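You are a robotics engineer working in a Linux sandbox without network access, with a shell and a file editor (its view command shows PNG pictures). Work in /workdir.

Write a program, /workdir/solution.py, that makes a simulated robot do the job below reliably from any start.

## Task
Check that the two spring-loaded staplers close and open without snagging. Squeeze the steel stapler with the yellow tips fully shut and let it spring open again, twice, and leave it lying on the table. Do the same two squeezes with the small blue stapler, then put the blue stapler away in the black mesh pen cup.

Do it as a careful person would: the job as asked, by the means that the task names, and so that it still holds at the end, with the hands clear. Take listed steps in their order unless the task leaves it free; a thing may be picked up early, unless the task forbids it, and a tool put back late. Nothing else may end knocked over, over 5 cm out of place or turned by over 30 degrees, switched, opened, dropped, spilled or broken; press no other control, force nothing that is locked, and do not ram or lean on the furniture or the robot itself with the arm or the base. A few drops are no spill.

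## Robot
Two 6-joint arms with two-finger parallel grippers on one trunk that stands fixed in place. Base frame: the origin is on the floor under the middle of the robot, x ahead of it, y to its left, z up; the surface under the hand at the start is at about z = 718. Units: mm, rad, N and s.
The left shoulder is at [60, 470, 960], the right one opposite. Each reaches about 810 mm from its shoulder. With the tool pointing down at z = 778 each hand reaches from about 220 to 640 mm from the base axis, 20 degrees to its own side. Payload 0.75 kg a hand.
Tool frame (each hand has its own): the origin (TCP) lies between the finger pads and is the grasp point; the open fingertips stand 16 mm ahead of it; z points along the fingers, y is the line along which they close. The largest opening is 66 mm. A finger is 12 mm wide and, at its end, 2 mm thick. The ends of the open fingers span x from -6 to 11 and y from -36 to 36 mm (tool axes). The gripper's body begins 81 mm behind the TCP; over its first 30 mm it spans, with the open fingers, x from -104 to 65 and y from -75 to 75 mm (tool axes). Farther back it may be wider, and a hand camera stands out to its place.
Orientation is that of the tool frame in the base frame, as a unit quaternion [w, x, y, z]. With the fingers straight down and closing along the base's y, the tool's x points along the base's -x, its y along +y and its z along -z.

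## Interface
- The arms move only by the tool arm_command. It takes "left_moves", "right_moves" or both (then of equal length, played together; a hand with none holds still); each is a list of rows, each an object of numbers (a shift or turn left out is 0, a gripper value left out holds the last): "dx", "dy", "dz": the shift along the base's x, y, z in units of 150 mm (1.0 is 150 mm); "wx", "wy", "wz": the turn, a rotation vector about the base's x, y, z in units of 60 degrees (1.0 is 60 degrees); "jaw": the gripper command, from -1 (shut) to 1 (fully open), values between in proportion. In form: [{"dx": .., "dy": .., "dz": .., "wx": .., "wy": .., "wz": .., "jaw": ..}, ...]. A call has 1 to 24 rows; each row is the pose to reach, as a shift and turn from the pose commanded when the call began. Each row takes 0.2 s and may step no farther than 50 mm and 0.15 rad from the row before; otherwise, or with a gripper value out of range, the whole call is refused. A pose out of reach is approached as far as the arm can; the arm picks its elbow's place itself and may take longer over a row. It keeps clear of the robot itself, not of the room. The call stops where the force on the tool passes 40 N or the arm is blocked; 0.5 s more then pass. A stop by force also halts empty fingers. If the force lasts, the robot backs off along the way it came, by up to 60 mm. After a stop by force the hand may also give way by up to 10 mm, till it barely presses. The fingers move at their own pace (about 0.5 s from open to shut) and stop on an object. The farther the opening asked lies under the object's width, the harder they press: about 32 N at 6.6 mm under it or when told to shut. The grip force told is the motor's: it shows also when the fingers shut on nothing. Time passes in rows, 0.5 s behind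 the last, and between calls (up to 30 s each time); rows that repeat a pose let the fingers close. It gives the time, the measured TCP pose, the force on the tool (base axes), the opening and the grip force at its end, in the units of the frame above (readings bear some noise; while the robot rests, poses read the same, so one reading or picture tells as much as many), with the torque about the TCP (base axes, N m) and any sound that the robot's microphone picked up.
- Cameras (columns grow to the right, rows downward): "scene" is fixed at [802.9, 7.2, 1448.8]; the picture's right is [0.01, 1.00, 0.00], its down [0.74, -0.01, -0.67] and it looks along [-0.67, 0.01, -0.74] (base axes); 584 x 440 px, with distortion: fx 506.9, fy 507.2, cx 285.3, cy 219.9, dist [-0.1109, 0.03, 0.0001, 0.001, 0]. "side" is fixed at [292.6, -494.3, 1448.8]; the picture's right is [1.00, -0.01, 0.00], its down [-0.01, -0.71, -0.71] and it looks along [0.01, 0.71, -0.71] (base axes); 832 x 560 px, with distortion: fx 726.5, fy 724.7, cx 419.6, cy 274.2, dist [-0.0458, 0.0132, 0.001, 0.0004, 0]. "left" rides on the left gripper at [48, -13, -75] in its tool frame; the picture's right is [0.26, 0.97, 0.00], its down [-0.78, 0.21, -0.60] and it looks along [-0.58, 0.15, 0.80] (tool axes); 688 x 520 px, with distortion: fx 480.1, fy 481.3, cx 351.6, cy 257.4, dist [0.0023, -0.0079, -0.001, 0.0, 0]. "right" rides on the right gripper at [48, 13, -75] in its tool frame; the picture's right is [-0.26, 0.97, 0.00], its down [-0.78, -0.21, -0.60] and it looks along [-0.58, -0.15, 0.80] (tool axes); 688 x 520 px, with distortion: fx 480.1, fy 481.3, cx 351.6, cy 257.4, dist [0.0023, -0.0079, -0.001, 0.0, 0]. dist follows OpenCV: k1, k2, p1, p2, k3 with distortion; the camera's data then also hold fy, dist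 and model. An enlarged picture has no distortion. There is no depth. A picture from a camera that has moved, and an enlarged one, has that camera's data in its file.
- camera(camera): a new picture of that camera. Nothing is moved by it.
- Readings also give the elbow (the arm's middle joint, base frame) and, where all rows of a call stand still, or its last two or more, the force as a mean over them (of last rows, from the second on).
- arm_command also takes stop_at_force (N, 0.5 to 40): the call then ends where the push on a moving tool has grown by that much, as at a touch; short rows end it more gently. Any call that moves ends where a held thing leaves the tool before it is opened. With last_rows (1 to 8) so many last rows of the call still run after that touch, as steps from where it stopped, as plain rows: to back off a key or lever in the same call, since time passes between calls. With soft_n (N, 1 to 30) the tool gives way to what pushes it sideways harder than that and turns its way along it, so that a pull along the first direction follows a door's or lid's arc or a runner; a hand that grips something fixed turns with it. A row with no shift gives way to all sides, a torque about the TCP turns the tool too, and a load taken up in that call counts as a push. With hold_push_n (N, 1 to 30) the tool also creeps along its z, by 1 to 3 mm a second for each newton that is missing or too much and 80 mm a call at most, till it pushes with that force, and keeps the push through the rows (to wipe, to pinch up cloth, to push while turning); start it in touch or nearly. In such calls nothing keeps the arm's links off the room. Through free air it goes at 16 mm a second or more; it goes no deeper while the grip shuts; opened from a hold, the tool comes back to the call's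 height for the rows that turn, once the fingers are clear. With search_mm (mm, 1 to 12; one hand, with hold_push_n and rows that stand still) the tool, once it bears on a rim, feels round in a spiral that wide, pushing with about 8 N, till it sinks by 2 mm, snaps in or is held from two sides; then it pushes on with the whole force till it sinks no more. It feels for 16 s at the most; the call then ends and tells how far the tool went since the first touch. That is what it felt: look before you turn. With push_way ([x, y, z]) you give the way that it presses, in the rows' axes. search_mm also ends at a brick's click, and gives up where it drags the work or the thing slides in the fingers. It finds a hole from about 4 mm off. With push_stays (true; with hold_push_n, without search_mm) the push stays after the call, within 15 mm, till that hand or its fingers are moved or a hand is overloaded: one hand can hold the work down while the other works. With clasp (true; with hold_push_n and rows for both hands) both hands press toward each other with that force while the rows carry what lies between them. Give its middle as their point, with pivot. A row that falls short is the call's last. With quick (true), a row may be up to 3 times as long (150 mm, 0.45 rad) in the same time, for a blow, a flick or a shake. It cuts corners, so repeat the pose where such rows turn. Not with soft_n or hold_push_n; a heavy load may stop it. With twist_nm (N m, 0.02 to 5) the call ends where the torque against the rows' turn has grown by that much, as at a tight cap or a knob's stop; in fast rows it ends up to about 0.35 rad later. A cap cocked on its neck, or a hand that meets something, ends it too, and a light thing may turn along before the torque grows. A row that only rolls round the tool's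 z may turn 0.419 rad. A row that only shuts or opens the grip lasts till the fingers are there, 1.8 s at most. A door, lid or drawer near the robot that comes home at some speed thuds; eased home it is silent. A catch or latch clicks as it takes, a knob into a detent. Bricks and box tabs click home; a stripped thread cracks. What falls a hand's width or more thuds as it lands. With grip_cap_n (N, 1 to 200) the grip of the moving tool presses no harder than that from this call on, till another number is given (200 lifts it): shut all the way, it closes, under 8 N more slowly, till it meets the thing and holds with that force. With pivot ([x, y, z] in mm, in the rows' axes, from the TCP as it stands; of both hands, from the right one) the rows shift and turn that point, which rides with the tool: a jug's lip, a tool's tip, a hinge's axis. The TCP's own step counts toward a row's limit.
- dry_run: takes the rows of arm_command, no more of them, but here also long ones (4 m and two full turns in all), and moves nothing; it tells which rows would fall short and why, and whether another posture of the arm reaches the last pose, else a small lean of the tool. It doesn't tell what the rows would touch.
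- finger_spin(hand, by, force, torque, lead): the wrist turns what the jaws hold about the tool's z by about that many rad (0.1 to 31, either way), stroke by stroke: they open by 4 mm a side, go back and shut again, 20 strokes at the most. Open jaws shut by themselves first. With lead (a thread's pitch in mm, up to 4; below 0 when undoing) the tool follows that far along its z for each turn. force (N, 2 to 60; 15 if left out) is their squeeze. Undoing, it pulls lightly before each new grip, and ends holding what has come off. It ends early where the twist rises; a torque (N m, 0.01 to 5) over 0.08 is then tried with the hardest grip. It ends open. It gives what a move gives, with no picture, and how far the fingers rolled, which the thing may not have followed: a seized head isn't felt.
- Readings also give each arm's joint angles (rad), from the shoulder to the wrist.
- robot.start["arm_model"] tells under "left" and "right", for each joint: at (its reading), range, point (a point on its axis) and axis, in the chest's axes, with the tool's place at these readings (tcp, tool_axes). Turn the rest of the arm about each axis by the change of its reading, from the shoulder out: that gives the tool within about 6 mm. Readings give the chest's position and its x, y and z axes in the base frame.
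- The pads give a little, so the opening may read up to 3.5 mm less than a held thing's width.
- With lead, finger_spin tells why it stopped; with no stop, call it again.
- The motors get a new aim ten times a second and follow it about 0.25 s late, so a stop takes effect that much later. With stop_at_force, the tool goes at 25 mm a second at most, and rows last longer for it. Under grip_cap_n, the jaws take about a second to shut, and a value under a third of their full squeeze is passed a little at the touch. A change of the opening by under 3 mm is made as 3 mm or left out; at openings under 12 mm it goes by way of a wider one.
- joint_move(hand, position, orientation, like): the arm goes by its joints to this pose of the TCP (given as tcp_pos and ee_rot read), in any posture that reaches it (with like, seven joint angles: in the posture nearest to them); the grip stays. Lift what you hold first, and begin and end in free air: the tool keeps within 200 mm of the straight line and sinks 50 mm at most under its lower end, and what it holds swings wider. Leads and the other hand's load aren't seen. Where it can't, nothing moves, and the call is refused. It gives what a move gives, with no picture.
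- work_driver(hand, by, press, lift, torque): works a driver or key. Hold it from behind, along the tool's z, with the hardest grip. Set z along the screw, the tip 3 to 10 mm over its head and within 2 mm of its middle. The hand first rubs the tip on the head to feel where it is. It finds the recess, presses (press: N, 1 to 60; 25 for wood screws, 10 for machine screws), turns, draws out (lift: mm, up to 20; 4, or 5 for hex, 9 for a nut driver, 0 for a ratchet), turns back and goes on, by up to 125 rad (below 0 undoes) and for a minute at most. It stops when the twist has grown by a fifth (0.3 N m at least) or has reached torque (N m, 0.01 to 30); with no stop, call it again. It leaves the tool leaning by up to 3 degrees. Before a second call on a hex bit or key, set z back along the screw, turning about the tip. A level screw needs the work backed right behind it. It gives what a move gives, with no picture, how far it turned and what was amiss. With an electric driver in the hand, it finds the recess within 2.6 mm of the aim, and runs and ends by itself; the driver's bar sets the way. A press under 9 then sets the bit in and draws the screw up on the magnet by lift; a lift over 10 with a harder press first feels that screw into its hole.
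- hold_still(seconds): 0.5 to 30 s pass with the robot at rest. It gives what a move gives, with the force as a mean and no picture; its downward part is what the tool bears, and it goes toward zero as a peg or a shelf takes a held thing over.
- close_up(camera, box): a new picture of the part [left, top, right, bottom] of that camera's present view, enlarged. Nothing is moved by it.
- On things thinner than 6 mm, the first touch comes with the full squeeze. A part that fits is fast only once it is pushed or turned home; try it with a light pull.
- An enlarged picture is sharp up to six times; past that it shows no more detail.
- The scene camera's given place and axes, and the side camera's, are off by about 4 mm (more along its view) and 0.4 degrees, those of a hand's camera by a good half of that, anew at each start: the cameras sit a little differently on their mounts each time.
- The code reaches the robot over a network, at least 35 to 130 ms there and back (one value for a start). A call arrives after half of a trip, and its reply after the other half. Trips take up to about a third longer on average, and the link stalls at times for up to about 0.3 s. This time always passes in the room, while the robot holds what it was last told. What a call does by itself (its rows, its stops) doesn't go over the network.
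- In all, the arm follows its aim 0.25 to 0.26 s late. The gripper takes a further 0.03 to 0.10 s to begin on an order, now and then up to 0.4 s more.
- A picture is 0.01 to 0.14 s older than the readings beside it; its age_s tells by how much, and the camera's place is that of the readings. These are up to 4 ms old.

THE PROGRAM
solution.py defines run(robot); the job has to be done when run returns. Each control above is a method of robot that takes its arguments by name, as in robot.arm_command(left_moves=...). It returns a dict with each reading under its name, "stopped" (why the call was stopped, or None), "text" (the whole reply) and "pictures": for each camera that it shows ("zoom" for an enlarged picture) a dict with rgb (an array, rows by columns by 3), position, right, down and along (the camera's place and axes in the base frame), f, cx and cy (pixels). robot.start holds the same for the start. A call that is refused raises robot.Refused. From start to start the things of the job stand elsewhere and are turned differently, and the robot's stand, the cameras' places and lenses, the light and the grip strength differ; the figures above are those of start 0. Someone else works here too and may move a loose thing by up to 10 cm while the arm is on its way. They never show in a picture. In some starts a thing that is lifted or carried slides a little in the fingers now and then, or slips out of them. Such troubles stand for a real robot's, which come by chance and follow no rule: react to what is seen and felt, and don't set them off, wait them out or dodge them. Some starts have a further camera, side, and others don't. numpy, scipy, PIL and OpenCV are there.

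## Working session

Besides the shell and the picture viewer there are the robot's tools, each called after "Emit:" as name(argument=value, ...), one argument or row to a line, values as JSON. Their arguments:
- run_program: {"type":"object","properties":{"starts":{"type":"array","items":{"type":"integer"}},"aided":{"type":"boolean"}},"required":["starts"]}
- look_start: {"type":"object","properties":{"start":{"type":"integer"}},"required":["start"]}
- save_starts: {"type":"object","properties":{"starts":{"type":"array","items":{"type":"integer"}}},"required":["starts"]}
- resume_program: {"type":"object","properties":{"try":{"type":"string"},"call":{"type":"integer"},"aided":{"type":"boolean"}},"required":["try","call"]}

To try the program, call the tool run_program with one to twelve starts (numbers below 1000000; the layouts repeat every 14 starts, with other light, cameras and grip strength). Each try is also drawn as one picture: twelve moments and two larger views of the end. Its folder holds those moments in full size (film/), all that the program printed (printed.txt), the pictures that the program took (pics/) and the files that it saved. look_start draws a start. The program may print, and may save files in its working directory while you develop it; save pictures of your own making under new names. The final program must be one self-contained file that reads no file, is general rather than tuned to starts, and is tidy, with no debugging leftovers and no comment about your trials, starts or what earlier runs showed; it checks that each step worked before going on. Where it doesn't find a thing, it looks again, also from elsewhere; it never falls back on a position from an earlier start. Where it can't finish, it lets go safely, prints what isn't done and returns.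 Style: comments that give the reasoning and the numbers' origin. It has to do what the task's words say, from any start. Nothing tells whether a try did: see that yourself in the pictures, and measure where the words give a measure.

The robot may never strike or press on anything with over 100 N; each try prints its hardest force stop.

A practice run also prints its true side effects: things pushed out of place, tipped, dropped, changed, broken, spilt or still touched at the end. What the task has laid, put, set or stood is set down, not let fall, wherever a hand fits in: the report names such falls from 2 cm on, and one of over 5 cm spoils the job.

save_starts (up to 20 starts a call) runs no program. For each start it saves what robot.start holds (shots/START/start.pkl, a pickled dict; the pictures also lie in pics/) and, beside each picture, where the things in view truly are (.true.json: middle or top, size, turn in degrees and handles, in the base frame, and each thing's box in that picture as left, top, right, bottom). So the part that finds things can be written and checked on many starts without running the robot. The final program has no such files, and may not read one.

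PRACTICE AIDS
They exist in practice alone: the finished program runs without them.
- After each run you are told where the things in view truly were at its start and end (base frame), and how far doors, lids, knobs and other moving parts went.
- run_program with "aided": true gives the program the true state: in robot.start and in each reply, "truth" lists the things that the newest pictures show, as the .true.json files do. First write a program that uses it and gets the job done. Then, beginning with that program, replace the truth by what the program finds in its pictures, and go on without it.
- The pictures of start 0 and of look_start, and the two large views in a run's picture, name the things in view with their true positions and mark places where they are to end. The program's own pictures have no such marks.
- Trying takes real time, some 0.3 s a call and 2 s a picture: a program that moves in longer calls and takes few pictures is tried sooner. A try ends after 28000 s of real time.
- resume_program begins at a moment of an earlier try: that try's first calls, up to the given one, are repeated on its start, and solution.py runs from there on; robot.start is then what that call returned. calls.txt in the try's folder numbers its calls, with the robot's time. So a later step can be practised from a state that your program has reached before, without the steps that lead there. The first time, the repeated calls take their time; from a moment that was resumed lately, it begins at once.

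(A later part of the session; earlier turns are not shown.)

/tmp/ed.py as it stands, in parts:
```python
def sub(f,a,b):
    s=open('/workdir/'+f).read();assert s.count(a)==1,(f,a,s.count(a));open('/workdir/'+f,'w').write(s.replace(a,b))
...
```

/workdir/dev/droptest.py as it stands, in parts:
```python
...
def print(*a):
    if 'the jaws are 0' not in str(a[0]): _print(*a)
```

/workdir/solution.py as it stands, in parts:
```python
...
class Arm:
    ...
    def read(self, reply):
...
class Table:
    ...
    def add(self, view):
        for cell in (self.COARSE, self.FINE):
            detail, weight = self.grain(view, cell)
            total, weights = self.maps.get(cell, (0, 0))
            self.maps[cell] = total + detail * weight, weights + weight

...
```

```bash
cd /workdir && cat src/40_stapler.py src/45_cup.py
```

```text
# --------------------------------------------------------------------------
# The staplers
# --------------------------------------------------------------------------

# The staplers' parts when shut, at nominal size, measured in close pictures.
# x runs from the middle to the nose, z up from the sole. Per line: x from and
# to, half width, z from and to, bevel, whether it is on the hinged arm, and
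# whether it has the stapler's colour. Later lines cover earlier ones.
STEEL_PARTS = np.array([[-46.0, 30.0, 7.5, 0.0, 1.5, 0, 0, 0],  # sole
                        [28.3, 46.0, 8.9, 0.0, 5.3, 1, 0, 1],  # lower tip
                        [20.0, 38.8, 4.7, 5.0, 6.7, 0, 0, 0],  # anvil
                        [-40.0, 37.6, 4.1, 7.0, 15.0, 0, 1, 0],  # magazine
                        [-46.0, -27.0, 8.5, 0.0, 21.0, 0, 0, 0],  # hinge cheeks
                        [-45.0, 21.7, 7.1, 13.0, 21.0, 0, 1, 0],  # cover
                        [21.8, 44.9, 8.7, 15.3, 22.6, 1, 1, 1]])  # cap
BLUE_PARTS = np.array([[-29.8, 14.6, 9.7, 0.0, 5.5, 0, 0, 1],
                       [12.4, 29.5, 9.9, 0.0, 5.0, 1, 0, 1],
                       [10.0, 23.5, 4.1, 5.0, 7.3, 0, 0, 0],
                       [-10.5, 19.7, 5.4, 5.2, 15.0, 0, 1, 0],
                       [-30.2, -11.6, 9.9, 0.0, 20.9, 0, 0, 1],
                       [-29.7, 10.9, 8.7, 14.9, 21.5, 0, 1, 1],
                       [6.7, 29.5, 10.5, 15.4, 22.7, 1, 1, 1]])
HINGE = np.array([6.0, 0.0, 15.0])  # from the rear end of the sole
SPRUNG = np.radians(13.0)  # the hinged arm's slope at rest; shut, it is level
# A stapler lies on its sole. After a fall it may lie on either side or on its
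# back, or stand on its rear end or on its two tips.
LIES = [np.eye(3), about_x(np.pi / 2), about_x(-np.pi / 2), about_x(np.pi) @ about_y(SPRUNG),
        about_y(-np.pi / 2), about_y((np.pi + SPRUNG) / 2)]


def box_points(low, high, bevel=0.0):
    """The corners of a box, each cut off by the bevel."""
    signs = np.array(list(itertools.product((-1, 1), repeat=3)))[:, None]
    low, high = np.array(low, float), np.array(high, float)
    points = (high + low) / 2 + signs * ((high - low) / 2 - bevel * (1 - np.eye(3)))
    return points.reshape(-1, 3)


class Stapler:
    """A stapler's model, fitted to the outlines of its coloured parts."""

    PATCH = 96  # pixels of 1 mm: the coloured parts with room around them
    MATCH = 0.6  # outlines overlap by 0.75 or more where the model fits
    # The fit's units for x, y, yaw; scale, gape; roll, pitch, lift. Each moves
    # an outline by about 2 mm, which is the width of its blurred edge.
    UNITS = np.array([2.0, 2.0, 0.1, 0.06, 0.05, 0.1, 0.1, 2.0])
    PLACE, SHAPE, TILT = 3, 5, 8  # how many of them a fit may change

    def __init__(self, name, parts, lacks, table):
        self.name, self.table = name, table
        self.lacks = lacks  # the one of R, G, B that its colour is short of
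        self.parts = parts
        self.hinge = HINGE + [parts[0, 0], 0, 0]
        self.boxes = np.array([box_points([x0, -y, z0], [x1, y, z1], bevel)
                               for x0, x1, y, z0, z1, bevel in parts[:, :6]])
        self.hinged, self.coloured = parts[:, 6] > 0, parts[:, 7] > 0
        self.size = 1.0, 0.07  # scale and its doubt; sizes vary by some percent
        self.squeezes = 0
        self.handled = False  # once it was in the hand, it may lie on any face

    def put(self, state, lie):
        """Lay the model down with the middle of its coloured parts over x, y."""
        self.state, self.lie = np.array(state, float), lie
        x, y, self.yaw, self.scale, self.gape, roll, pitch, lift = state
        self.rot = about_z(self.yaw) @ turn([roll, pitch, 0]) @ LIES[lie]
        swung = (self.boxes - self.hinge) @ about_y(-self.gape).T + self.hinge
        points = np.where(self.hinged[:, None, None], swung, self.boxes)
        points = self.scale * points @ self.rot.T
        self.origin = np.array([x, y, self.table.z + lift - points[..., 2].min()])
        self.origin[:2] -= points[self.coloured].mean((0, 1))[:2]
        self.points = points + self.origin
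        self.middle = self.points[self.coloured].mean((0, 1))

    def point(self, local, gape=0.0):
        """Where a point of the model lies; one on the hinged arm, at this gape."""
        swung = about_y(-gape) @ (local - self.hinge) + self.hinge
        return self.origin + self.scale * self.rot @ swung

    def spot(self, gape):
        """Where a thumb would press: on the cap, 10 mm behind its nose."""
        return self.point([self.parts[-1, 1] - 10, 0, self.parts[-1, 4]], gape)

    def held_at(self, pos, rot):
        """Its corners in the axes of a tool with this pose."""
        return (self.points.reshape(-1, 3) - pos) @ rot

    def distance(self, points):
        """From the box round the stapler."""
        local, own = points @ self.rot, self.points.reshape(-1, 3) @ self.rot
        return np.linalg.norm(local - np.clip(local, own.min(0), own.max(0)), axis=-1)

    def tint(self, view):
        """How purely each pixel has the stapler's colour: its parts give 0.35
        to 0.8, the table's glare and off-white things mostly under 0.25."""
        rgb = blur(view.rgb, 0.7)
        green, other = rgb[..., 1], rgb[..., 2 - self.lacks]
        # The 20 keeps the noise of black pixels from counting as colour.
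        return (view.clear * (np.minimum(green, other) - rgb[..., self.lacks])
                / (np.maximum(green, other) + 20))

    def patch(self, view, point):
        """Round a point, where the view shows the colour and where it can tell."""
        zoom = 1 / view.pixels_per_mm(point)
        shift = self.PATCH / 2 - zoom * view.project(point)
        tint, clear, pale = (
            cv2.warpAffine(image, np.c_[zoom * np.eye(2), shift], (self.PATCH,) * 2)
            for image in (blur(self.tint(view), max(0.3, 0.4 / zoom)), view.clear,
                          view.rgb[..., self.lacks]))
        tint -= max(np.median(tint), 0)  # glare tints the table all round
        # The outline lies where the tint has fallen to about half of its peak.
        peak = max(np.sort(tint, None)[-100], 0.3)
        shown = np.clip((tint / peak - 0.35) / 0.35, 0, 1)
        # Pale pixels may be a highlight on the stapler, or a bottle before it.
        return view, zoom, shift, shown, (clear > 0.99) & ((pale < 150) | (shown > 0.9))

    def draw(self, view, zoom, shift):
        """The model's coloured parts as such a patch would show them."""
        image = np.zeros((4 * self.PATCH,) * 2, np.uint8)  # for quarter pixels
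        pixels = 4 * (zoom * view.project(self.points) + shift) + 1.5
        from_above = (view.pos - self.middle) @ self.rot[:, 2] > 0
        for k in range(len(pixels))[::1 if from_above else -1]:
            fill_hull(image, pixels[k], 255 if self.coloured[k] else 0)
        return np.float32(cv2.resize(image, (self.PATCH,) * 2,
                                     interpolation=cv2.INTER_AREA)) / 255

    def settle(self, patches, count, keep_yaw=False):
        """Fit the first count numbers of the model's state to the patches.
        Returns how far the outlines overlap, from 0 to 1."""
        first = self.state
        width = 3 if count == self.PLACE else 1  # a wide blur pulls from farther off

        def misfit(change):
            self.put(first + np.pad(change, (0, self.TILT - count)) * self.UNITS, self.lie)
            # Outlines are off by some tenths of a mm all round, which costs
            # as much as a residual of 2; what is known already is weighed alike.
            known = [2 * (self.scale - self.size[0]) / self.size[1],
                     2 * keep_yaw * (self.yaw - first[2]) / 0.04,
                     2 * (self.gape - SPRUNG) / 0.1]
            return np.concatenate([known] + [
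                blur((self.draw(*where) - shown) * told, width)[::2, ::2].ravel()
                for *where, shown, told in patches])

        fit(misfit, np.zeros(count), 0.14 * width, max_nfev=count + 4, ftol=0.01)
        both, either = 0, 20  # the 20 mm2 make an empty patch a mismatch
        for *where, shown, told in patches:
            drawn = self.draw(*where)
            # What lies over 10 mm from the outline is some other thing.
            shown = shown * cv2.dilate(drawn, np.ones((21, 21)))
            both += np.minimum(drawn, shown)[told].sum()
            either += np.maximum(drawn, shown)[told].sum()
        return both / either

    def sighted(self, views, heights):
        """Where most views show the colour, and how many of them do."""
        points = np.array([grid(4.0, self.table.z + height) for height in heights])
        tints = np.array([sample(blur(self.tint(view), 1.5), view.project(points))
                          for view in views])
        # Smoothed over 8 mm, so that the middle of a large patch wins.
        votes = ndimage.gaussian_filter(np.clip((tints - 0.18) / 0.25, 0, 1), (0, 0, 2, 2))
        votes = votes.reshape(len(views), -1)
        best = votes.sum(0).argmax()
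        return points.reshape(-1, 3)[best], np.sum(votes[:, best] > 0.1)

    def patches(self, views, point):
        """The seven sharpest and least hidden patches round a point."""
        patches = [self.patch(view, point) for view in views]
        # The stapler's smallest face has 150 mm2.
        patches = [patch for patch in patches if patch[3][24:-24, 24:-24].sum() > 150]
        return sorted(patches, key=lambda patch: patch[1] / patch[4].mean())[:7]

    def best_of(self, guesses, patches, count, most):
        """Fit from each guess; keep the best, and return the best few."""
        fits = []
        for _, state, lie in guesses:
            self.put(state, lie)
            fits.append((self.settle(patches, count), self.state, lie))
        fits.sort(key=lambda found: -found[0])
        self.put(*fits[0][1:])
        return fits[:most]

    def find(self, views):
        """Search the whole table, by views from several places. True if found."""
        # At these heights lie the blue stapler's body and the steel one's cap.
        place, _ = self.sighted(views, (15, 35))
        patches = self.patches(views, place)
        if not patches:
            return False
        lies = range(len(LIES) if self.handled else 1)
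        fits = [(0, [*place[:2], yaw, self.size[0], SPRUNG, 0, 0, 0], lie)
                for lie in lies for yaw in np.arange(8) * np.pi / 4]
        fits = self.best_of(fits, patches[:5], self.PLACE, 3 + len(lies))
        patches = self.patches(views, self.middle) or patches
        fits = self.best_of(fits, patches, self.SHAPE, 6)
        best = fits[0]
        if self.handled:
            # It may lean or lie on something. Three more numbers always fit a
            # little better, so they have to gain 3 %.
            tilted = self.best_of(fits, patches, self.TILT, 1)[0]
            best = tilted if tilted[0] > best[0] + 0.03 else best
            fits.append(tilted)  #DBG
        self.put(*best[1:])
        self.dbg = len(patches), [(round(float(o), 2), round(np.degrees(s[2])), l) for o, s, l in fits]  #DBG
        found = best[0] > self.MATCH and abs(self.scale - 1) < 0.2
        if found:
            self.size = self.scale, 0.02
        return found


# --------------------------------------------------------------------------
# The pen cup
# --------------------------------------------------------------------------

class Cup:
    """The mesh cup. Its wall hardly shows, but its wire rim and its dark
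    bottom do; seen from above at their heights, both are circles."""

    RIM, BOTTOM, HEIGHT = 40.0, 42.0, 95.5  # nominal radii and height

    def __init__(self, table):
        self.name, self.table = "pen cup", table
        self.rim = self.scale = None  # the middle of the rim, and the size

    def distance(self, points):
        """From the cup, taken as solid."""
        out = np.linalg.norm((points - self.rim)[..., :2], axis=-1) - self.scale * self.BOTTOM
        return np.hypot(np.maximum(out, 0), np.maximum(points[..., 2] - self.rim[2], 0))

    @staticmethod
    def circles(views, points, cell, radius, order):
        """How well the views' edges follow a circle round each of the points,
        from -1 to 1. Order 1 asks for a dark inside, order 2 for any edge."""
        edges, weights = 0, 0
        for view in views:
            pixels = view.project(points)
            fineness = view.lens[0, 0] * cell / (1.3 * (view.pos[2] - points[0, 0, 2]))
            shade = blur(sample(blur(view.shade, max(0.3, 0.4 * fineness)), pixels), 0.8)
            seen = cv2.erode(np.float32(sample(view.clear, pixels) > 0.99), None, iterations=3)
            dx, dy = np.gradient(shade / cell)
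            # Only the direction counts, once an edge beats the grain's 2 % a mm.
            edges = edges + seen * ((dx + 1j * dy) / np.sqrt(dx * dx + dy * dy + 4e-4)) ** order
            weights = weights + seen
        span = cell * np.arange(-int(radius / cell) - 4, int(radius / cell) + 5)
        offsets = span[:, None] + 1j * span
        ring = np.exp(-0.5 * ((np.abs(offsets) - radius) / 1.5) ** 2)
        ring /= ring.sum()
        outward = ring * np.exp(1j * order * np.angle(offsets))
        score = (cv2.filter2D(edges.real, -1, outward.real)
                 + cv2.filter2D(edges.imag, -1, outward.imag))
        # Half a view is added, so that a short arc in one view can't win.
        return score / (cv2.filter2D(weights, -1, ring) + 0.5)

    def best_place(self, views, area, cell, scales):
        found = []
        for scale in scales:
            rim = grid(cell, self.table.z + scale * self.HEIGHT, area)
            rims = self.circles(views, rim, cell, scale * self.RIM, 2)
            bottoms = self.circles(views, grid(cell, self.table.z + 3, area), cell,
                                   scale * self.BOTTOM, 1)
            score = np.sqrt(np.maximum(rims, 0) * np.maximum(bottoms, 0))
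            best = np.unravel_index(score.argmax(), score.shape)
            found.append((score[best], rim[best], scale))
        return max(found, key=lambda f: f[0])

    def find(self, views):
        """Search the whole table; the size is kept once known. True if found."""
        known = self.scale is not None
        # Sizes vary by some percent; the rim's image stays sharp over 4 %.
        scales = [self.scale] if known else np.arange(0.88, 1.17, 0.04)
        _, rim, scale = self.best_place(views, AREA, 2.0, scales)
        scales = [scale] if known else scale + 0.01 * np.arange(-3, 4)
        score, rim, scale = self.best_place(views, rim[:2] + [[-70], [70]], 1.0, scales)
        # The cup scores 0.35 to 0.7, chance arcs and the white cup under 0.3.
        if score > 0.33:
            self.rim, self.scale = rim, scale
        self.dbg = round(float(score), 2)  #DBG
        return bool(score > 0.33)
```

```bash
cd /workdir && cat src/50_room.py src/60_plan.py
```

```text
# --------------------------------------------------------------------------
# Free space
# --------------------------------------------------------------------------

def lattice(corners, spacing):
    """Points that fill the solid between eight corners."""
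    points = np.reshape(corners, (2, 2, 2, 3))
    for _ in range(3):
        count = 2 + int(np.abs(points[1] - points[0]).max() / spacing)
        points = np.linspace(points[0], points[1], count, axis=2)
    return points.reshape(-1, 3)


@functools.lru_cache(maxsize=None)
def finger_points(opening):
    return np.concatenate([lattice(finger_corners(FINGER[k:k + 2], opening, side), 9)
                           for side in (-1, 1) for k in range(len(FINGER) - 1)])


# The hand behind its fingers, in tool axes, as stated and as pictures show
# it: the fingers' rail, the camera, the bracket opposite, motor and wrist.
BODY = np.concatenate([lattice(box_points(low, high)[::3], 16) for low, high in (
    ([-25, -75, -125], [30, 75, -71]), ([30, -25, -100], [65, 25, -72]),
    ([-110, -25, -135], [-25, 25, -88]), ([-45, -45, -240], [45, 45, -125]))])
BEAM = np.array([172.0, 833.0])  # x and z of the front top edge of the robot's beam


class Room:
    """How far a hand keeps from the things on the table and from the robot."""

    CELL = 4.0
    TALL = 104.0  # the cups and bottles within reach are lower than this

    def __init__(self, views, floor, things):
        self.floor, self.things = floor, things
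        heights = self.clutter(views)
        for thing in things:  # known by their models, with 8 mm of blur round them
            heights[thing.distance(grid(self.CELL, floor + 10)) < 8] = 0
        levels = np.arange(0, self.TALL + 60, self.CELL)
        free = levels >= heights[..., None]
        free[0, 0, 0] = False  # the distances need one obstacle at least
        self.field = ndimage.distance_transform_edt(free) * self.CELL

    def clutter(self, views):
        """Height map of all that is brighter or more colourful than the table.
        Glare is so too, but it lies elsewhere in every view and is outvoted."""
        heights = np.arange(16, self.TALL, 8)
        points = np.array([grid(self.CELL, self.floor + height) for height in heights])
        seen = hits = 0
        for view in views:
            pixels = view.project(points)
            clear = sample(view.clear, pixels) > 0.99
            if clear[0].any():
                rgb = np.log(blur(view.rgb, 1) + 10)
                rgb -= np.median(sample(rgb, pixels[0])[clear[0]], axis=0)
                # The table's own veins stay under these contrasts.
                thing = (rgb.max(2) > 0.5) | (np.ptp(rgb, axis=2) > 0.4)
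                seen = seen + clear
                hits = hits + clear * sample(np.float32(thing), pixels)
        solid = (seen >= 3) & (hits >= 0.8 * seen)
        # Real things stand on the table; what floats is a chance crossing of rays.
        solid &= np.cumsum(solid, 0) >= 0.6 * np.cumsum(np.ones(solid.shape), 0)
        return (solid * (heights[:, None, None] + 8)).max(0)

    def distance(self, points, ignore):
        """From each point to the nearest thing but the ignored ones."""
        index = np.round((points - [*AREA[0], self.floor]) / self.CELL).astype(int)
        gaps = [self.field[tuple(np.clip(index, 0, np.array(self.field.shape) - 1).T)],
                np.linalg.norm(np.maximum(points[:, ::2] - BEAM, 0), axis=1)]
        gaps += [thing.distance(points) for thing in self.things if thing not in ignore]
        return np.min(gaps, 0)

    def clearance(self, pos, rot, opening, ignore=()):
        """The hand's least gap at a pose. Its body is less exactly known, by
        5 mm, and stays 25 mm over the table for flat dark things."""
        fingers, body = pos + finger_points(opening) @ rot.T, pos + BODY @ rot.T
        return min(self.distance(fingers, ignore).min(),
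                   self.distance(body, ignore).min() - 5,
                   4 * (body[:, 2].min() - self.floor - 25))


# --------------------------------------------------------------------------
# Choosing poses
# --------------------------------------------------------------------------

CRUISE = 145.0  # hand over the table on the way: 20 mm over the beam, 40 over the cup
CARRY = 126.0  # a load goes lower, in case it slips: 20 mm over the tallest cup
RELEASE_PLAY = 9.0  # the pads' stated give of 3.5 mm, and some mm a side
TIP_CORNERS = np.concatenate([finger_corners(FINGER[:1], 0, side) for side in (-1, 1)])

# Where the blue stapler can be held. Per line: x and z of the point, the gape
# if it is on the hinged arm, the stapler's axis along which the jaws close,
# the width there, and a cost: the hinge's cheeks are broad and rigid, the
# sides of cap and tip are low. Held by one of the first three, the rest of the
# stapler hangs into the cup; the others only serve to shift it.
GRIPS = [(-18, 11, 0, 1, 21, 0), (-18, 11, 0, 2, 23, 5), (16.5, 17, SPRUNG, 1, 21, 15),
         (-24, 11, 0, 1, 21, 5), (-24, 11, 0, 2, 22, 5), (0, 13.5, 0, 2, 27, 0),
         (20, 16.5, 0, 2, 33, 5), (23, 17, SPRUNG, 1, 21, 20), (21, 5, 0, 1, 20, 20)]

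# A pose of one arm; of several, the one with the least cost is taken. For a
# grasp, jaws are the openings to come with and to close to.
Plan = collections.namedtuple("Plan", "cost arm pos rot jaws", defaults=[None])


def cheapest(plans, what):
    if not plans:
        raise Trouble(f"no arm has the reach and the room to {what}")
    return min(plans, key=lambda plan: plan.cost)


def leaning(arm, point, lean, aside=0.0):
    """The turn that tips a hand at this point outward, away from its shoulder."""
    outward = about_z(aside) @ unit((point - arm.shoulder) * [1, 1, 0])
    return turn(lean * np.cross(outward, UP))


def crowding(gap):
    """Cost of a gap to the nearest thing: none from 20 mm on, steep below the
    5 mm by which the hand may stray."""
    return 0.08 * max(20 - gap, 0) ** 2 + 10 * max(5 - gap, 0)


def straining(arm, places, rot):
    """Cost of a stretched arm at the worst of these places. Its friction shows
    as a false force, which from about 585 mm on can set off the 40 N stop."""
    stretch = max(arm.stretch(pos, rot) for pos in places)
    return 0.003 * max(stretch - 515, 0) ** 2 + 0.1 * max(stretch - 570, 0) ** 2


def lowest_tip(rot):
    """The point of the shut fingertips that meets a level face, in tool axes.
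    Corners within about 1 mm of the lowest share the load, as the pads give."""
    share = np.exp(-TIP_CORNERS @ rot[2])
    return share @ TIP_CORNERS / share.sum()


def lowest(pos, rot, load):
    """The height of the lowest point of a hand and its load."""
    return pos[2] + (np.vstack([TIP, BODY, load]) @ rot[2]).min()


def raised(pos, rot, floor, load=NO_LOAD):
    """The TCP's place straight above, at the height for travelling."""
    height = floor + (CARRY if len(load) else CRUISE)
    return pos + UP * max(height - lowest(pos, rot, load), 0)


def plan_look(arm, point, floor, near):
    """A pose at travelling height whose camera sees the point from above and
    past the fingers, as near as may be to the joint angles given."""
    sight = unit([-0.34, 0, 0.94])  # from the camera, just clear of the fingertips
    plans = []
    for heading, lean in itertools.product(np.arange(12) * np.pi / 6, (0, 0.2, 0.4, 0.6)):
        rot = leaning(arm, point, lean) @ pointing_down(heading)
        slant = -(rot @ sight)[2]
        if slant > 0.75:
            pos = point - rot @ [48, 0, -75]  # the camera's stated place
            pos = pos - rot @ sight * (raised(pos, rot, floor) - pos)[2] / slant
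            if arm.reaches(pos, rot) and pos[0] > BEAM[0] + 45:
                cost = (np.linalg.norm(arm.solve(pos, rot) - near) + 10 * (1 - slant)
                        + 0.1 * straining(arm, [pos], rot))
                plans.append(Plan(cost, arm, pos, rot))
    return cheapest(plans, "take a close look")


def plan_press(arms, room, stapler):
    """The pose with shut fingers on the cap of the shut stapler."""
    spot, plans = stapler.spot(0), []
    for arm, lean, aside, twist in itertools.product(
            arms, np.radians([-22, -15, -8, 0, 6, 12, 18, 26, 34, 42]),
            np.radians([0, -45, 45, 90]), np.arange(16) * np.pi / 8):
        rot = leaning(arm, spot, lean, aside) @ pointing_down(stapler.yaw + twist)
        pos = spot - rot @ lowest_tip(rot)
        # A lean out of the arm's plane loads the forearm's roll, which is very soft.
        askew = abs(lean * np.sin(aside))
        places = pos, raised(pos, rot, room.floor)
        if askew < 0.3 and all(arm.reaches(place, rot) for place in places):
            gap = min(room.clearance(pos - back * rot[:, 2], rot, 0.0, [stapler])
                      for back in (0, 20))
            # The fingers' edge across the cap keeps the stapler from rolling
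            # over, and the camera then sees the gape from the side.
            cost = (crowding(gap) + straining(arm, places, rot) + 80 * lean ** 2
                    + 200 * askew ** 2 + 8 * np.cos(twist) ** 2)
            if gap > 0:
                plans.append(Plan(cost, arm, pos, rot))
    return cheapest(plans, f"press the {stapler.name}")


def depth_in_cup(points, cup):
    """Where the TCP goes to bring these points, given from it, deepest into
    the cup: 6 mm clear of the rim's wire, which is 4 mm thick, and the bottom."""
    radius = cup.scale * cup.RIM - 8
    points = points[np.argsort(points[:, 2])]
    level = np.ascontiguousarray(points[:, :2], np.float32)
    fits = 1
    fails = np.searchsorted(points[:, 2], points[0, 2] + cup.scale * cup.HEIGHT - 10)
    while fails - fits > 1:
        count = (fits + fails) // 2
        if cv2.minEnclosingCircle(level[:count])[1] < radius:
            fits = count
        else:
            fails = count
    # What doesn't fit in has to stay 3 mm over the rim.
    return cup.rim - [*cv2.minEnclosingCircle(level[:fits])[0], points[fits - 1, 2] - 3]


def plan_release(arm, room, stapler, cup, held):
    """The pose that holds the stapler lowest in the cup. held: its points in
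    tool axes. The cost is mainly how far its middle has left to sink, in mm."""
    plans = []
    opening = round(21 * stapler.scale + RELEASE_PLAY - 2)
    inside = np.concatenate([held, finger_edges(opening)])
    # Turned so that the stapler hangs on the low side of the leaning hand.
    outward = cup.rim - arm.shoulder
    heading = np.arctan2(outward[1], outward[0]) + (np.pi if held[:, 0].mean() > 0 else 0)
    for lean, aside, twist in itertools.product(
            np.radians([0, 10, 20, 28, 36, 44, 52, 60]), (0, -0.4, 0.4, -0.8, 0.8),
            (0, -0.45, 0.45)):
        rot = leaning(arm, cup.rim, lean, aside) @ pointing_down(heading + aside + twist)
        pos = depth_in_cup(inside @ rot.T, cup)
        places = pos, raised(pos, rot, room.floor, held)
        if all(arm.reaches(place, rot) for place in places):
            gap = room.clearance(pos, rot, opening, [stapler, cup])
            gap = min(gap, cup.distance(pos + BODY @ rot.T).min())
            heights = pos[2] + held @ rot[2] - room.floor
            # A drop is bad, and one that nears the stated 5 cm is worse.
            cost = ((heights.mean() + heights.min()) / 2 + 3 * max(heights.min() - 44, 0)
                    + crowding(gap) + straining(arm, places, rot)
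                    + 2 * abs(aside) + 5 * abs(twist))
            if gap > 0:
                plans.append(Plan(cost, arm, pos, rot))
    return cheapest(plans, "reach into the cup")


@functools.lru_cache(maxsize=None)
def finger_edges(opening):
    """Points about 2 mm apart along the fingers' outer edges."""
    corners = np.array([finger_corners(FINGER, opening, side)[1::2] for side in (-1, 1)])
    return np.linspace(corners[:, :-2], corners[:, 2:], 12).reshape(-1, 3)


def backed_off(pos, rot):
    """Where a grasp begins: with the fingertips clear of the stapler."""
    return pos - 35 * rot[:, 2] + 10 * UP


def grasps(arms, room, stapler, grips, play, rolls):
    """The grasps that have reach and room, by either arm and at any slant.
    The fingers come with so much play a side, and lean sideways by the rolls."""
    for x, z, gape, axis, width, cost in grips:
        point, line = stapler.point([x, 0, z], gape), stapler.rot[:, axis]
        # The jaws have to close about level and 6 mm over the table at least.
        # Where the gaping ends point up, they stand in the fingers' way.
        if (abs(line[2]) > 0.72 or point[2] < stapler.points[..., 2].min() + 6
                or axis == 2 and stapler.rot[2, 0] > 0.4 and x < 20):
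            continue
        # 5 mm under the width is a firm hold that leaves the stapler open.
        jaws = round(width * stapler.scale + 2 * play), width * stapler.scale - 5
        for arm, slant, flip in itertools.product(
                arms, np.radians(np.arange(-40, 41, 10)), (1, -1)):
            level = unit(np.cross(UP, flip * line))
            square = np.transpose([level, flip * line, np.cross(level, flip * line)])
            for roll in rolls:
                rot = square @ about_x(roll) @ about_y(slant)
                pos = point - rot @ TIP
                places = (pos, backed_off(pos, rot),
                          raised(pos, rot, room.floor, stapler.held_at(pos, rot)))
                if not all(arm.reaches(place, rot) for place in places):
                    continue
                gap = min(room.clearance(p, rot, jaws[0], [stapler]) for p in places[:2])
                if gap > 0:
                    # Leaning sideways gains reach, but the jaws then roll the stapler.
                    yield Plan(cost + crowding(gap) + straining(arm, places, rot)
                               + 300 * roll ** 2, arm, pos, rot, jaws)
                if gap > 12:
                    break


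def plan_grasp(arms, room, stapler, cup):
    """The grasp that ends deepest in the cup, with the hardest grip."""
    plans = []
    for plan in grasps(arms, room, stapler, GRIPS[:3], 10, (0, -0.15, 0.15, -0.3, 0.3)):
        with contextlib.suppress(Trouble):
            held = stapler.held_at(plan.pos, plan.rot)
            cost = plan.cost + plan_release(plan.arm, room, stapler, cup, held).cost
            plans.append(plan._replace(cost=cost, jaws=(plan.jaws[0], 0.0)))
    return cheapest(plans, f"take the {stapler.name} to the cup")


def plan_shift(arms, room, stapler, cup):
    """Any grasp, tight ones too, and a shift by the stapler's length that leads
    clear of other things and toward the table's middle, where both arms reach."""
    handy = np.array([340.0, cup.rim[1] / 2])

    def awkwardness(shift):
        gaps = [room.distance(stapler.points.reshape(-1, 3) + part * shift, [stapler]).min()
                for part in (0.25, 0.5, 0.75, 1)]
        # Round its new place the open fingers need twice the usual gap.
        return (sum(map(crowding, gaps)) + 3 * crowding(gaps[-1] / 2)
                + np.linalg.norm((stapler.middle + shift)[:2] - handy))

    shifts = sorted((60 * about_z(way)[:, 0] for way in np.arange(16) * np.pi / 8),
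                    key=awkwardness)
    plans = sorted(grasps(arms, room, stapler, GRIPS, 6, (0, -0.25, 0.25, -0.45, 0.45)),
                   key=lambda plan: plan.cost)
    for shift, plan in itertools.product(shifts[:5], plans):
        _, arm, pos, rot, jaws = plan
        places = [pos + shift / 2, pos + shift, raised(pos + shift, rot, room.floor)]
        if all(arm.reaches(place, rot) and room.clearance(place, rot, jaws[0], [stapler]) > 5
               for place in places):
            return plan, shift
    raise Trouble(f"no arm has the reach and the room to get hold of the {stapler.name}")
```

```bash
cd /workdir && cat src/70_job.py; cat dev/dbg.py dev/ed.py dev/build.sh
```

```text
# --------------------------------------------------------------------------
# The job
# --------------------------------------------------------------------------

# Places, headings and leans from which the left hand's camera looks over the
# table; the right hand mirrors them. The differing headings bring out the
# joints' errors. The last is where an idle hand waits, out of the other's way.
SURVEY = [([340, 130, 1000], 90, 0.15), ([470, 190, 990], 30, 0.1),
          ([460, 150, 990], 175, 0.05), ([480, 310, 1000], 80, 0.2),
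          ([330, 330, 1000], 120, -0.25)]


def survey_pose(arm, index):
    place, heading, lean = SURVEY[index]
    return (np.multiply(place, [1.0, arm.side, 1]),
            pointing_down(arm.side * np.radians(heading)) @ about_y(lean))


def is_shut(gaps, steps):
    """Whether the fingers have stood still on the shut cap for so many steps.
    Their height is known to about 3 mm; each mm beyond asks for a step more."""
    steps += int(max(gaps[-1] - 3, 0))
    # At the stop the pads still give 0.15 mm a step, and readings are rounded.
    return bool(gaps[-1] < 8 and steps < len(gaps)
                and gaps[-1 - steps] - gaps[-1] < 0.15 * (steps + 1))


class Job:
    TRIES = 10  # of each step, with a new look round between two of them

    def __init__(self, robot):
        self.robot = robot
        self.arms = [Arm(robot, "left"), Arm(robot, "right")]
        self.table = Table()
        self.fixed = {}  # each fixed camera's first view, which holds its fitted pose
        self.steel = Stapler("steel stapler", STEEL_PARTS, 2, self.table)
        self.blue = Stapler("blue stapler", BLUE_PARTS, 0, self.table)
        self.cup = Cup(self.table)
        self.room = None  # None while the things' places are in doubt
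        self.resting = None  # a pose in which the held stapler lies on the table

    # Looking

    def fixed_views(self):
        views = []
        for name in ("scene", "side"):
            if name in self.robot.start["pictures"]:
                view = View(self.robot.camera(camera=name)["pictures"][name])
                first = self.fixed.setdefault(name, view)
                view.pos, view.rot = first.pos, first.rot
                views.append(view)
        return views

    def hand_view(self, arm):
        """A picture from the hand. Low or slanting ones show too little of the
        table to fix a pose; they keep the one the arm has learnt to expect."""
        view = View(self.robot.camera(camera=arm.name)["pictures"][arm.name], arm)
        p0 = view.pos  #DBG
        overlooks = arm.tip[2] > self.table.z + CRUISE - 20 and view.rot[2, 2] < -0.45
        if overlooks and self.table.maps and self.table.register(view):
            arm.learn([view])
        dbg_view(view, arm.name, dbg_truth()); view.moved = view.pos - p0  #DBG
        return view

    def look_round(self):
        """Views of the whole table from all cameras; the first make its map."""
        for arm in self.arms:
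            self.park(arm)
        taken = {arm: [] for arm in self.arms}
        for arm, index in itertools.product(self.arms, range(len(SURVEY))):
            self.travel(arm, *survey_pose(arm, index))
            taken[arm].append(self.hand_view(arm))
        views = sum(taken.values(), self.fixed_views())
        if not self.table.maps:
            linked = self.table.adjust(views)
            for arm in self.arms:
                arm.learn([view for view in taken[arm] if view in linked])
            dbg('linked', len(linked), len(views), round(self.table.z, 1))  #DBG
            # Three postures are the least that pin down an arm's errors.
            if min(len(arm.sightings) for arm in self.arms) < 3:
                raise Trouble("the hands' pictures don't match the table's map")
            views = linked
        for view in views: dbg_view(view, 'survey')  #DBG
        return views

    def take_stock(self):
        """Look round and find all things anew. Returns the views."""
        views = self.look_round()
        things = [stapler for stapler in (self.steel, self.blue) if stapler.find(views)]
        if self.cup.find(views):
            things.append(self.cup)
        dbg_stock(self, things)  #DBG
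        self.room = Room(views, self.table.z, things)
        return views

    def need(self, stapler):
        """The stapler's place must be known, and the cup's, to keep clear of it."""
        if self.room is None:
            self.take_stock()
        for thing in (stapler, self.cup):
            if thing not in self.room.things:
                raise Trouble(f"the {thing.name} was not found")

    def recheck(self, stapler, view, earlier=None):
        """Refit the stapler to a close view; it must be about where it was."""
        place, yaw = stapler.middle, stapler.yaw
        patches = [stapler.patch(view, place)]
        stapler.settle(patches, stapler.PLACE, keep_yaw=True)
        overlap = stapler.settle(patches, stapler.SHAPE, keep_yaw=True)
        dbg('recheck', round(float(overlap), 2), stapler.middle - place, np.degrees([stapler.yaw - yaw, stapler.gape]), getattr(view, 'dbg', ''), view.moved)  #DBG
        # The plans leave room for 8 mm and 0.25 rad.
        if (overlap < stapler.MATCH or np.linalg.norm(stapler.middle - place) > 8
                or abs(stapler.yaw - yaw) > 0.25):
            raise Trouble(f"the {stapler.name} is not where it was seen before")
        if earlier:
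            patches.append(stapler.patch(earlier, place))
            stapler.settle(patches, stapler.SHAPE, keep_yaw=True)

    def look_closely(self, stapler, plan):
        """Go over the stapler, near a planned pose, and see that it is there."""
        arm = plan.arm
        self.make_way(arm)
        look = plan_look(arm, stapler.middle, self.table.z, arm.solve(plan.pos, plan.rot))
        arm.opening = FULL_OPENING
        self.travel(arm, look.pos, look.rot)
        view = self.hand_view(arm)
        self.recheck(stapler, view)
        return view

    # Moving

    def travel(self, arm, pos, rot):
        """Swing to a pose, raising the way where it would dip under its ends."""
        least = min(lowest(arm.pos, arm.rot, arm.load), lowest(pos, rot, arm.load))
        path = []
        for posture in arm.swing_path(arm.joints, pos, rot):
            pos, rot = arm.pose(posture)
            path.append(arm.solve(pos + UP * max(least - lowest(pos, rot, arm.load), 0), rot))
        arm.follow(path)

    def rise(self, arm):
        pos = raised(arm.pos, arm.rot, self.table.z, arm.load)
        if pos[2] > arm.pos[2] + 5:
            arm.line(pos, arm.rot)

    def park(self, arm):
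        pos, rot = survey_pose(arm, -1)
        if np.linalg.norm(arm.pos - pos) > 40:
            self.rise(arm)
            arm.opening = FULL_OPENING
            self.travel(arm, pos, rot)

    def make_way(self, arm):
        for other in self.arms:
            if other is not arm:
                self.park(other)

    # Squeezing

    def squeeze(self, stapler):
        """Squeeze the stapler shut against the table and let it open, twice."""
        self.need(stapler)
        self.check_open(stapler)
        plan = plan_press(self.arms, self.room, stapler)
        arm, rot = plan.arm, plan.rot
        dbg_plan(self, 'press', plan, 0.0, [stapler])  #DBG
        back = -20 * rot[:, 2]  # from here the camera sees the cap past the fingers

        def on_cap():
            return stapler.spot(SPRUNG) - rot @ lowest_tip(rot)

        view = self.look_closely(stapler, plan)
        arm.opening = 0.0
        self.travel(arm, raised(on_cap() + back, rot, self.table.z), rot)
        arm.exactly(on_cap() + back, rot)
        self.recheck(stapler, self.hand_view(arm), view)
        while stapler.squeezes < 2:
            arm.exactly(on_cap() + 7 * UP, rot)
            self.press(arm, stapler, rot)
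            arm.line(on_cap() + back, rot, step=8)
            self.recheck(stapler, self.hand_view(arm))
            self.check_open(stapler)
        print(f"The {stapler.name} shut and sprang open twice without snagging.")
        self.rise(arm)

    def check_open(self, stapler):
        if stapler.gape < SPRUNG / 2:  # a view tells the gape to about a third
            raise Trouble(f"the {stapler.name} does not look sprung open")

    def press(self, arm, stapler, rot):
        """From just over the cap, press it down to its stop and ease it up again.

        The arm is about as soft as the stapler's spring. So the aim sinks in
        steps worth 2.5 N, of which the cap follows a part until it is shut,
        and then none. The joints' give under the growing push is allowed for,
        or the fingers would wander and drag the stapler.
        """
        touch = lowest_tip(rot)
        top, shut = stapler.spot(SPRUNG), stapler.spot(0)
        give = arm.compliance()
        step = np.clip(2.5 * give[2, 2], 2, 5)
        opened, closed = (arm.solve(point - rot @ touch, rot) for point in (top, shut))
        # With the elbow's friction set for folding, it offsets the shoulder's
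        # in the force reading; the other way they add up to a false 30 N.
        down = np.r_[(closed > opened)[:2], True, (closed > opened)[3:]]
        gaps = [(arm.pos + arm.rot @ touch - shut)[2]]  # over the shut cap, step by step
        way, trim, sank, thud, home = [], np.zeros(3), step, False, False
        # 32 steps would be 80 N; a cap can't be 6 mm lower than it was seen.
        while not home and arm.force[2] < 38 and len(way) < 32 and gaps[-1] > -6:
            gap = gaps[-1] - np.clip(sank, 0, step)
            push = max(gap - gaps[0] + step * len(gaps), 0) / give[2, 2]
            aim = shut + (top - shut) * np.clip(gap / (top - shut)[2], 0, 1)
            aim[2] = shut[2] + gap
            way.append(arm.solve(aim - rot @ touch, rot)
                       + arm.yielding(np.linalg.solve(give, trim) - push * UP))
            try:
                arm.bear(way[-1:], down)
            except Stopped:
                # The robot backs off by itself; the squeeze may have been full.
                stapler.squeezes += thud or arm.heard_thud or is_shut(gaps, 1)
                dbg_pressed(stapler, thud or arm.heard_thud or is_shut(gaps, 1))  #DBG
                raise
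            reached = arm.pos + arm.rot @ touch
            gaps.append(reached[2] - shut[2])
            sank = gaps[-2] - gaps[-1]
            # Lean against drift beyond the 1 mm that the hand is placed to.
            drift = (reached - aim) * [1, 1, 0]
            trim = np.clip(trim - 0.6 * (drift - np.clip(drift, -1, 1)), -12, 12)
            dbg_press(stapler, arm, push, gaps, trim, drift @ stapler.rot)  #DBG
            # Friction can hold the arm for four steps, but not for five. Fewer
            # will do once the stapler was heard to shut, or near the 40 N stop.
            thud = thud or arm.heard_thud
            spare = round((38 - arm.force[2]) / 2.5)
            home = is_shut(gaps, np.clip(spare - thud, 1, 2 if thud else 5))
            home = home and not DBG_HARD  #DBG
        stapler.squeezes += home
        dbg_pressed(stapler, home)  #DBG
        # Back at the step that aims at the shut cap, only the spring holds
        # the fingers higher than that.
        pause = int(np.clip(gaps[0] / step, 1, len(way))) - 1
        arm.bear(way[pause:][::-1], opened > closed)
        lifted = (arm.pos + arm.rot @ touch - shut)[2]
        dbg('lifted', round(lifted, 1), round(gaps[pause + 1], 1), round(gaps[0] - step * (pause + 1), 1))  #DBG
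        arm.bear(way[pause::-1], opened > closed)
        if not home:
            raise Trouble(f"the fingers ended {gaps[-1]:+.0f} mm from the height "
                          f"of the shut {stapler.name}")
        if lifted < gaps[pause + 1] / 2:
            raise Trouble(f"the {stapler.name} snagged as it opened")

    # Putting away

    def put_away(self, stapler):
        """Put the stapler in the cup, and see that it lies there."""
        if self.room is None and self.in_cup(stapler):
            return
        self.need(stapler)
        try:
            plan = plan_grasp(self.arms, self.room, stapler, self.cup)
        except Trouble:
            self.shift(stapler)
            raise
        self.pick(stapler, plan)
        self.lower_into_cup(plan.arm, stapler)
        self.let_go(plan.arm)
        if not self.in_cup(stapler):
            raise Trouble(f"the {stapler.name} is not seen in the cup")

    def in_cup(self, stapler):
        """Look round: do several views put the stapler inside the standing cup?"""
        place, count = stapler.sighted(self.take_stock(), (15, 35, 60, 100))
        dbg('in cup?', place - self.cup.rim, count)  #DBG
        return (self.cup in self.room.things and count >= 2 and place[2] < self.cup.rim[2] - 20
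                and np.linalg.norm((place - self.cup.rim)[:2]) < self.cup.scale * self.cup.RIM)

    def grasp(self, stapler, plan):
        """Bring the fingers round the stapler, by a close look, and close them."""
        arm, rot = plan.arm, plan.rot
        dbg_plan(self, 'grasp', plan, plan.jaws[0], [stapler])  #DBG
        grip = (plan.pos + rot @ TIP - stapler.origin) @ stapler.rot

        def target():
            return stapler.origin + stapler.rot @ grip - rot @ TIP

        view = self.look_closely(stapler, plan)
        arm.opening = plan.jaws[0]
        self.travel(arm, raised(backed_off(target(), rot), rot, self.table.z), rot)
        arm.exactly(backed_off(target(), rot), rot)
        self.recheck(stapler, self.hand_view(arm), view)
        # The stop on the way shows the friction for this direction.
        arm.exactly(target() - 10 * rot[:, 2], rot, step=6)
        arm.exactly(target(), rot, step=4, within=3)
        dbg('at grasp', grip, (arm.tip - target() - rot @ TIP) @ stapler.rot); dbg_held(self, arm)  #DBG
        self.resting = arm.pos, arm.rot
        arm.load = stapler.held_at(arm.pos, arm.rot)
        stapler.handled = True
        arm.set_jaws(plan.jaws[1])
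        dbg_held(self, arm)  #DBG
        if arm.width < arm.opening + 0.8:  # empty jaws come to within 0.3 mm
            raise Trouble(f"the jaws missed the {stapler.name}")

    def shift(self, stapler):
        """Move the stapler, just over the table, out of an awkward place."""
        plan, shift = plan_shift(self.arms, self.room, stapler, self.cup)
        dbg('SHIFT', shift, plan.jaws)  #DBG
        self.grasp(stapler, plan)
        pos, rot = self.resting
        plan.arm.exactly(pos + 10 * UP, rot, step=5, within=4)
        plan.arm.line(pos + 10 * UP + shift, rot, step=8)
        self.resting = pos + shift, rot
        self.set_down(plan.arm)

    def set_down(self, arm):
        pos, rot = self.resting
        if np.linalg.norm((arm.pos - pos)[:2]) > 25:
            self.rise(arm)
            self.travel(arm, raised(pos, rot, self.table.z, arm.load), rot)
        arm.exactly(pos + 8 * UP, rot, within=4)
        arm.line(pos, rot, step=4)
        self.let_go(arm)

    def pick(self, stapler, plan):
        arm = plan.arm
        self.grasp(stapler, plan)
        self.check_hold(arm)
        arm.line(arm.pos + 25 * UP, plan.rot, step=8)
        dbg_held(self, arm)  #DBG
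        self.check_hold(arm)
        self.rise(arm)

    def check_hold(self, arm):
        # The stapler is 21 mm across, and the pads give by up to 3.5 mm.
        if not -6 < arm.width - 21 * self.blue.scale < 4:
            raise Trouble(f"the jaws are {arm.width:.0f} mm apart, not the stapler's width")

    def lower_into_cup(self, arm, stapler):
        for _ in range(3):
            plan = plan_release(arm, self.room, stapler, self.cup, arm.load)
            dbg_plan(self, 'release', plan, 28.0, [self.blue, self.cup])  #DBG
            self.travel(arm, raised(plan.pos, plan.rot, self.table.z, arm.load), plan.rot)
            # A last look from 12 mm over the rim, before anything can touch it.
            depth = self.cup.rim[2] + 12 - lowest(plan.pos, plan.rot, arm.load)
            arm.exactly(plan.pos + depth * UP, plan.rot)
            dbg_held(self, arm)  #DBG
            if not self.cup_has_moved():
                break
            self.rise(arm)
        else:
            raise Trouble("the cup does not stay in one place")
        self.check_hold(arm)
        arm.exactly(plan.pos + 12 * UP, plan.rot, step=8)
        arm.exactly(plan.pos, plan.rot, step=4, within=4)
        dbg('at release', arm.pos - plan.pos, arm.width); dbg_held(self, arm)  #DBG
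        if self.cup_has_moved():
            raise Trouble("the cup is no longer under the hand")

    def cup_has_moved(self):
        rim = self.cup.rim
        found = self.cup.find(self.fixed_views() + [self.hand_view(arm) for arm in self.arms])
        dbg('cup', found, self.cup.dbg, self.cup.rim - rim)  #DBG
        return np.linalg.norm(self.cup.rim - rim) > 4

    def let_go(self, arm):
        """Open only as far as the cup has room for, and draw the fingers out."""
        arm.set_jaws(arm.width + RELEASE_PLAY)
        arm.load = NO_LOAD
        dbg_held(self, arm)  #DBG
        arm.line(arm.pos + 40 * UP, arm.rot, step=8)
        dbg_held(self, arm)  #DBG

    # The whole

    def recover(self):
        """Set down what is held where it was taken, and bring the hands clear."""
        self.room = None
        for arm in self.arms:
            if len(arm.load) and arm.width > 5:
                self.set_down(arm)
            arm.load = NO_LOAD
            self.park(arm)

    def attempt(self, step, stapler):
        troubles = (Trouble, self.robot.Refused)
        for _ in range(self.TRIES):
            try:
                step(stapler)
                return True
            except troubles as trouble:
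                print(f"Trouble: {trouble}.")
                dbg('TROUBLE', trouble)  #DBG
            for _ in range(self.TRIES):
                with contextlib.suppress(*troubles):
                    self.recover()
                    break
        return False

    def run(self):
        steps = [("squeezing the steel stapler twice", self.squeeze, self.steel),
                 ("squeezing the blue stapler twice", self.squeeze, self.blue),
                 ("putting the blue stapler in the pen cup", self.put_away, self.blue)]
        while steps and self.attempt(*steps[0][1:]):
            print(f"Done: {steps.pop(0)[0]}.")
        for what, _, _ in steps:
            print(f"Not done: {what}.")


def run(robot):
    robot = dbg_wrap(robot)  #DBG
    Job(robot).run()


import pickle
np.set_printoptions(precision=1,suppress=True,linewidth=200)
DBG_HARD=False;LOG=[];TRUTH={};CLOCK=[0];TEXT=[]
def dbg(*a): TEXT.append(f'{CLOCK[0]:4.0f} '+' '.join(map(str,a)))
def dbg_wrap(robot):
    LOG.clear();TRUTH.clear();TEXT.clear()
    def note(r):
        for t in r.get('truth') or []: TRUTH[t['name']]=t
        CLOCK[0]=r.get('clock',CLOCK[0]);return r
    note(robot.start)
    class W:
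        def __getattr__(s,n):
            f=getattr(robot,n)
            return (lambda **k:note(f(**k))) if n in('arm_command','camera','close_up','joint_move','hold_still') else f
    return W()
def dbg_truth(): return dict(TRUTH)
def dbg_name(st): return 'small '*('blue' in st.name)+st.name
def dbg_reply(arm,reply):
    odd=[l for l in reply['text'].split('\n') if not l.startswith(('left_','right_','chest','clock','left joints','right joints','stops so far'))]
    if odd: dbg('   !!',arm.name,odd,arm.force,round(arm.stretch(arm.pos,arm.rot)),arm.tip,arm.width)
def dbg_save(): pickle.dump(LOG,open('log.pkl','wb'));open('log.txt','w').write('\n'.join(TEXT)+'\n')
def dbg_view(v,tag,extra=None):
    d={k:x for k,x in v.__dict__.items() if k not in('shade','rgb','clear') and not k.startswith('_')}
    d['rgb']=cv2.imencode('.jpg',v.rgb,[1,97,cv2.IMWRITE_JPEG_SAMPLING_FACTOR,cv2.IMWRITE_JPEG_SAMPLING_FACTOR_444])[1];d['clear']=cv2.imencode('.png',np.uint8(v.clear))[1];d['clock']=CLOCK[0]
    LOG.append((tag,d,extra))
def dbg_stock(job,things):
    LOG.append(('z',None,job.table.z))
    for st in (job.steel,job.blue):
        if hasattr(st,'dbg'): dbg(st.name,st in things,st.origin,np.degrees([st.yaw,st.gape]),round(st.scale,3),st.lie,st.dbg)
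    dbg('cup',job.cup.dbg,job.cup.rim,job.cup.scale)
def dbg_plan(job,what,p,opening,ignore):
    dbg('PLAN',what,p.arm.name,f'cost {p.cost:.0f} tilt {np.degrees(np.arccos(min(1,-p.rot[2,2]))):.0f} D {p.arm.stretch(p.pos,p.rot):.0f} gap {job.room.clearance(p.pos,p.rot,opening,ignore):.0f}',p.arm.solve(p.pos,p.rot)[3:])
PR=[]
def dbg_press(st,arm,push,h,trim,off):
    shut=np.zeros(3)
    PR.append((push,h[-1]-shut[2],off,arm.force,TRUTH.get(dbg_name(st)+' arm',{}).get('now',-1),TRUTH.get(dbg_name(st),{}).get('tilt',-1),'thud' in arm.reply['text']))
    dbg(f'   push {push:4.1f} h {h[-1]-shut[2]:5.1f} sank {h[-2]-h[-1]:4.1f}',off[:2],trim[:2],arm.force,TRUTH.get(dbg_name(st)+' arm',{}).get('now',''),TRUTH.get(dbg_name(st),{}).get('tilt',''),TRUTH.get(dbg_name(st),{}).get('centre','')[:2])
def dbg_held(job,arm):
    if TRUTH:
        t=TRUTH['small blue stapler arm'];dbg('held',(t['pivot']-arm.pos)@arm.rot,(t['handles'][0]-arm.pos)@arm.rot,t['now'],arm.width,arm.tip,'cup',TRUTH['black mesh pen cup']['centre'][:2],TRUTH['black mesh pen cup']['tilt'])
def dbg_pressed(st,ok):
    dbg('PRESSED',st.name[:5],bool(ok),f'n {len(PR)} push {PR[-1][0]:.0f} Fz {PR[-1][3][2]:.0f} Fmax {max(np.linalg.norm(p[3]) for p in PR):.0f} h {PR[-1][1]:.1f}',-np.diff([p[1] for p in PR])[-5:],'off',np.abs([p[2][:2] for p in PR]).max(0),'thud' if any(p[6] for p in PR) else '-',*([f'ang {max(p[4] for p in PR)} tilt {max(p[5] for p in PR)}'] if TRUTH else []));PR.clear()
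_run=run
def run(robot):
    try: _run(robot)
    finally: dbg_save()
def dbg_follow(arm,path,aims,moved):
    p,r=arm.pose(path[-1]);dbg('   follow',arm.name[0],len(path),round(arm.stretch(p,r)),arm.tip-p-r@TIP,''.join('-+'[k] if m else '.' for k,m in zip(arm.rising,moved)),np.round(1000*(aims[-1]-arm.joints)).astype(int))
def sub(f,a,b):
    s=open('/workdir/'+f).read();assert s.count(a)==1,(f,a,s.count(a));open('/workdir/'+f,'w').write(s.replace(a,b))
def between(f,a,z,b):
    s=open('/workdir/'+f).read();assert s.count(a)==1,(f,a,s.count(a));i=s.index(a);j=s.index(z,i) if z else len(s);open('/workdir/'+f,'w').write(s[:i]+b+s[j:])
cd /workdir; cat src/*.py dev/dbg.py > solution.py; python3 -c "import solution"
```

```bash
cd /workdir && python3 - <<'EOF'
exec(open('dev/ed.py').read())
sub('src/70_job.py','''        troubles = (Trouble, self.robot.Refused)
''','''        """Try a step till it works. True if it did."""
        # The last two are what a fit to a useless picture ends in.
        troubles = (Trouble, self.robot.Refused, ValueError, cv2.error)
''')
EOF
cat > dev/final.sh <<'EOF'
cd /workdir; cat src/*.py | grep -v '#DBG$' | python3 -c "import sys;print(sys.stdin.read().rstrip())" > solution.py; python3 -c "import solution"
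EOF
sh dev/final.sh; wc solution.py; grep -n -i 'dbg\|truth\|open(\|pickle' solution.py; awk 'length>95{print FILENAME": "FNR": "length}' solution.py; python3 -m pyflakes solution.py 2>&1 | head; python3 -m pycodestyle --max-line-length=100 solution.py 2>&1 | head
python3 - <<'EOF'
import ast,collections,re
src=open('/workdir/solution.py').read();t=ast.parse(src)
defs=set()
for n in ast.walk(t):
    if isinstance(n,(ast.FunctionDef,ast.ClassDef)):defs.add(n.name)
    if isinstance(n,ast.Name) and isinstance(n.ctx,ast.Store):defs.add(n.id)
    if isinstance(n,ast.Attribute) and isinstance(n.ctx,ast.Store):defs.add(n.attr)
    if isinstance(n,ast.alias):defs.add((n.asname or n.name).split('.')[0])
loads=collections.Counter()
for n in ast.walk(t):
    if isinstance(n,ast.Name) and isinstance(n.ctx,ast.Load):loads[n.id]+=1
    if isinstance(n,ast.Attribute) and isinstance(n.ctx,ast.Load):loads[n.attr]+=1
print('never loaded',[d for d in defs if not loads[d]])
for f in ast.walk(t):
    if isinstance(f,ast.FunctionDef):
        st={n.id for n in ast.walk(f) if isinstance(n,ast.Name) and isinstance(n.ctx,ast.Store)}|{a.arg for a in f.args.args}
        ld={n.id for n in ast.walk(f) if isinstance(n,ast.Name) and isinstance(n.ctx,ast.Load)}
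        u=st-ld-{'_','self'}
        if u:print(f.name,u)
EOF
```

```text
 1548  9366 72836 solution.py
1320:        self.check_open(stapler)
1338:            self.check_open(stapler)
1342:    def check_open(self, stapler):
solution.py: 812: 96
python3.13: No module named pyflakes
python3.13: No module named pycodestyle
never loaded ['__init__', '_']
cup_has_moved {'found'}
```

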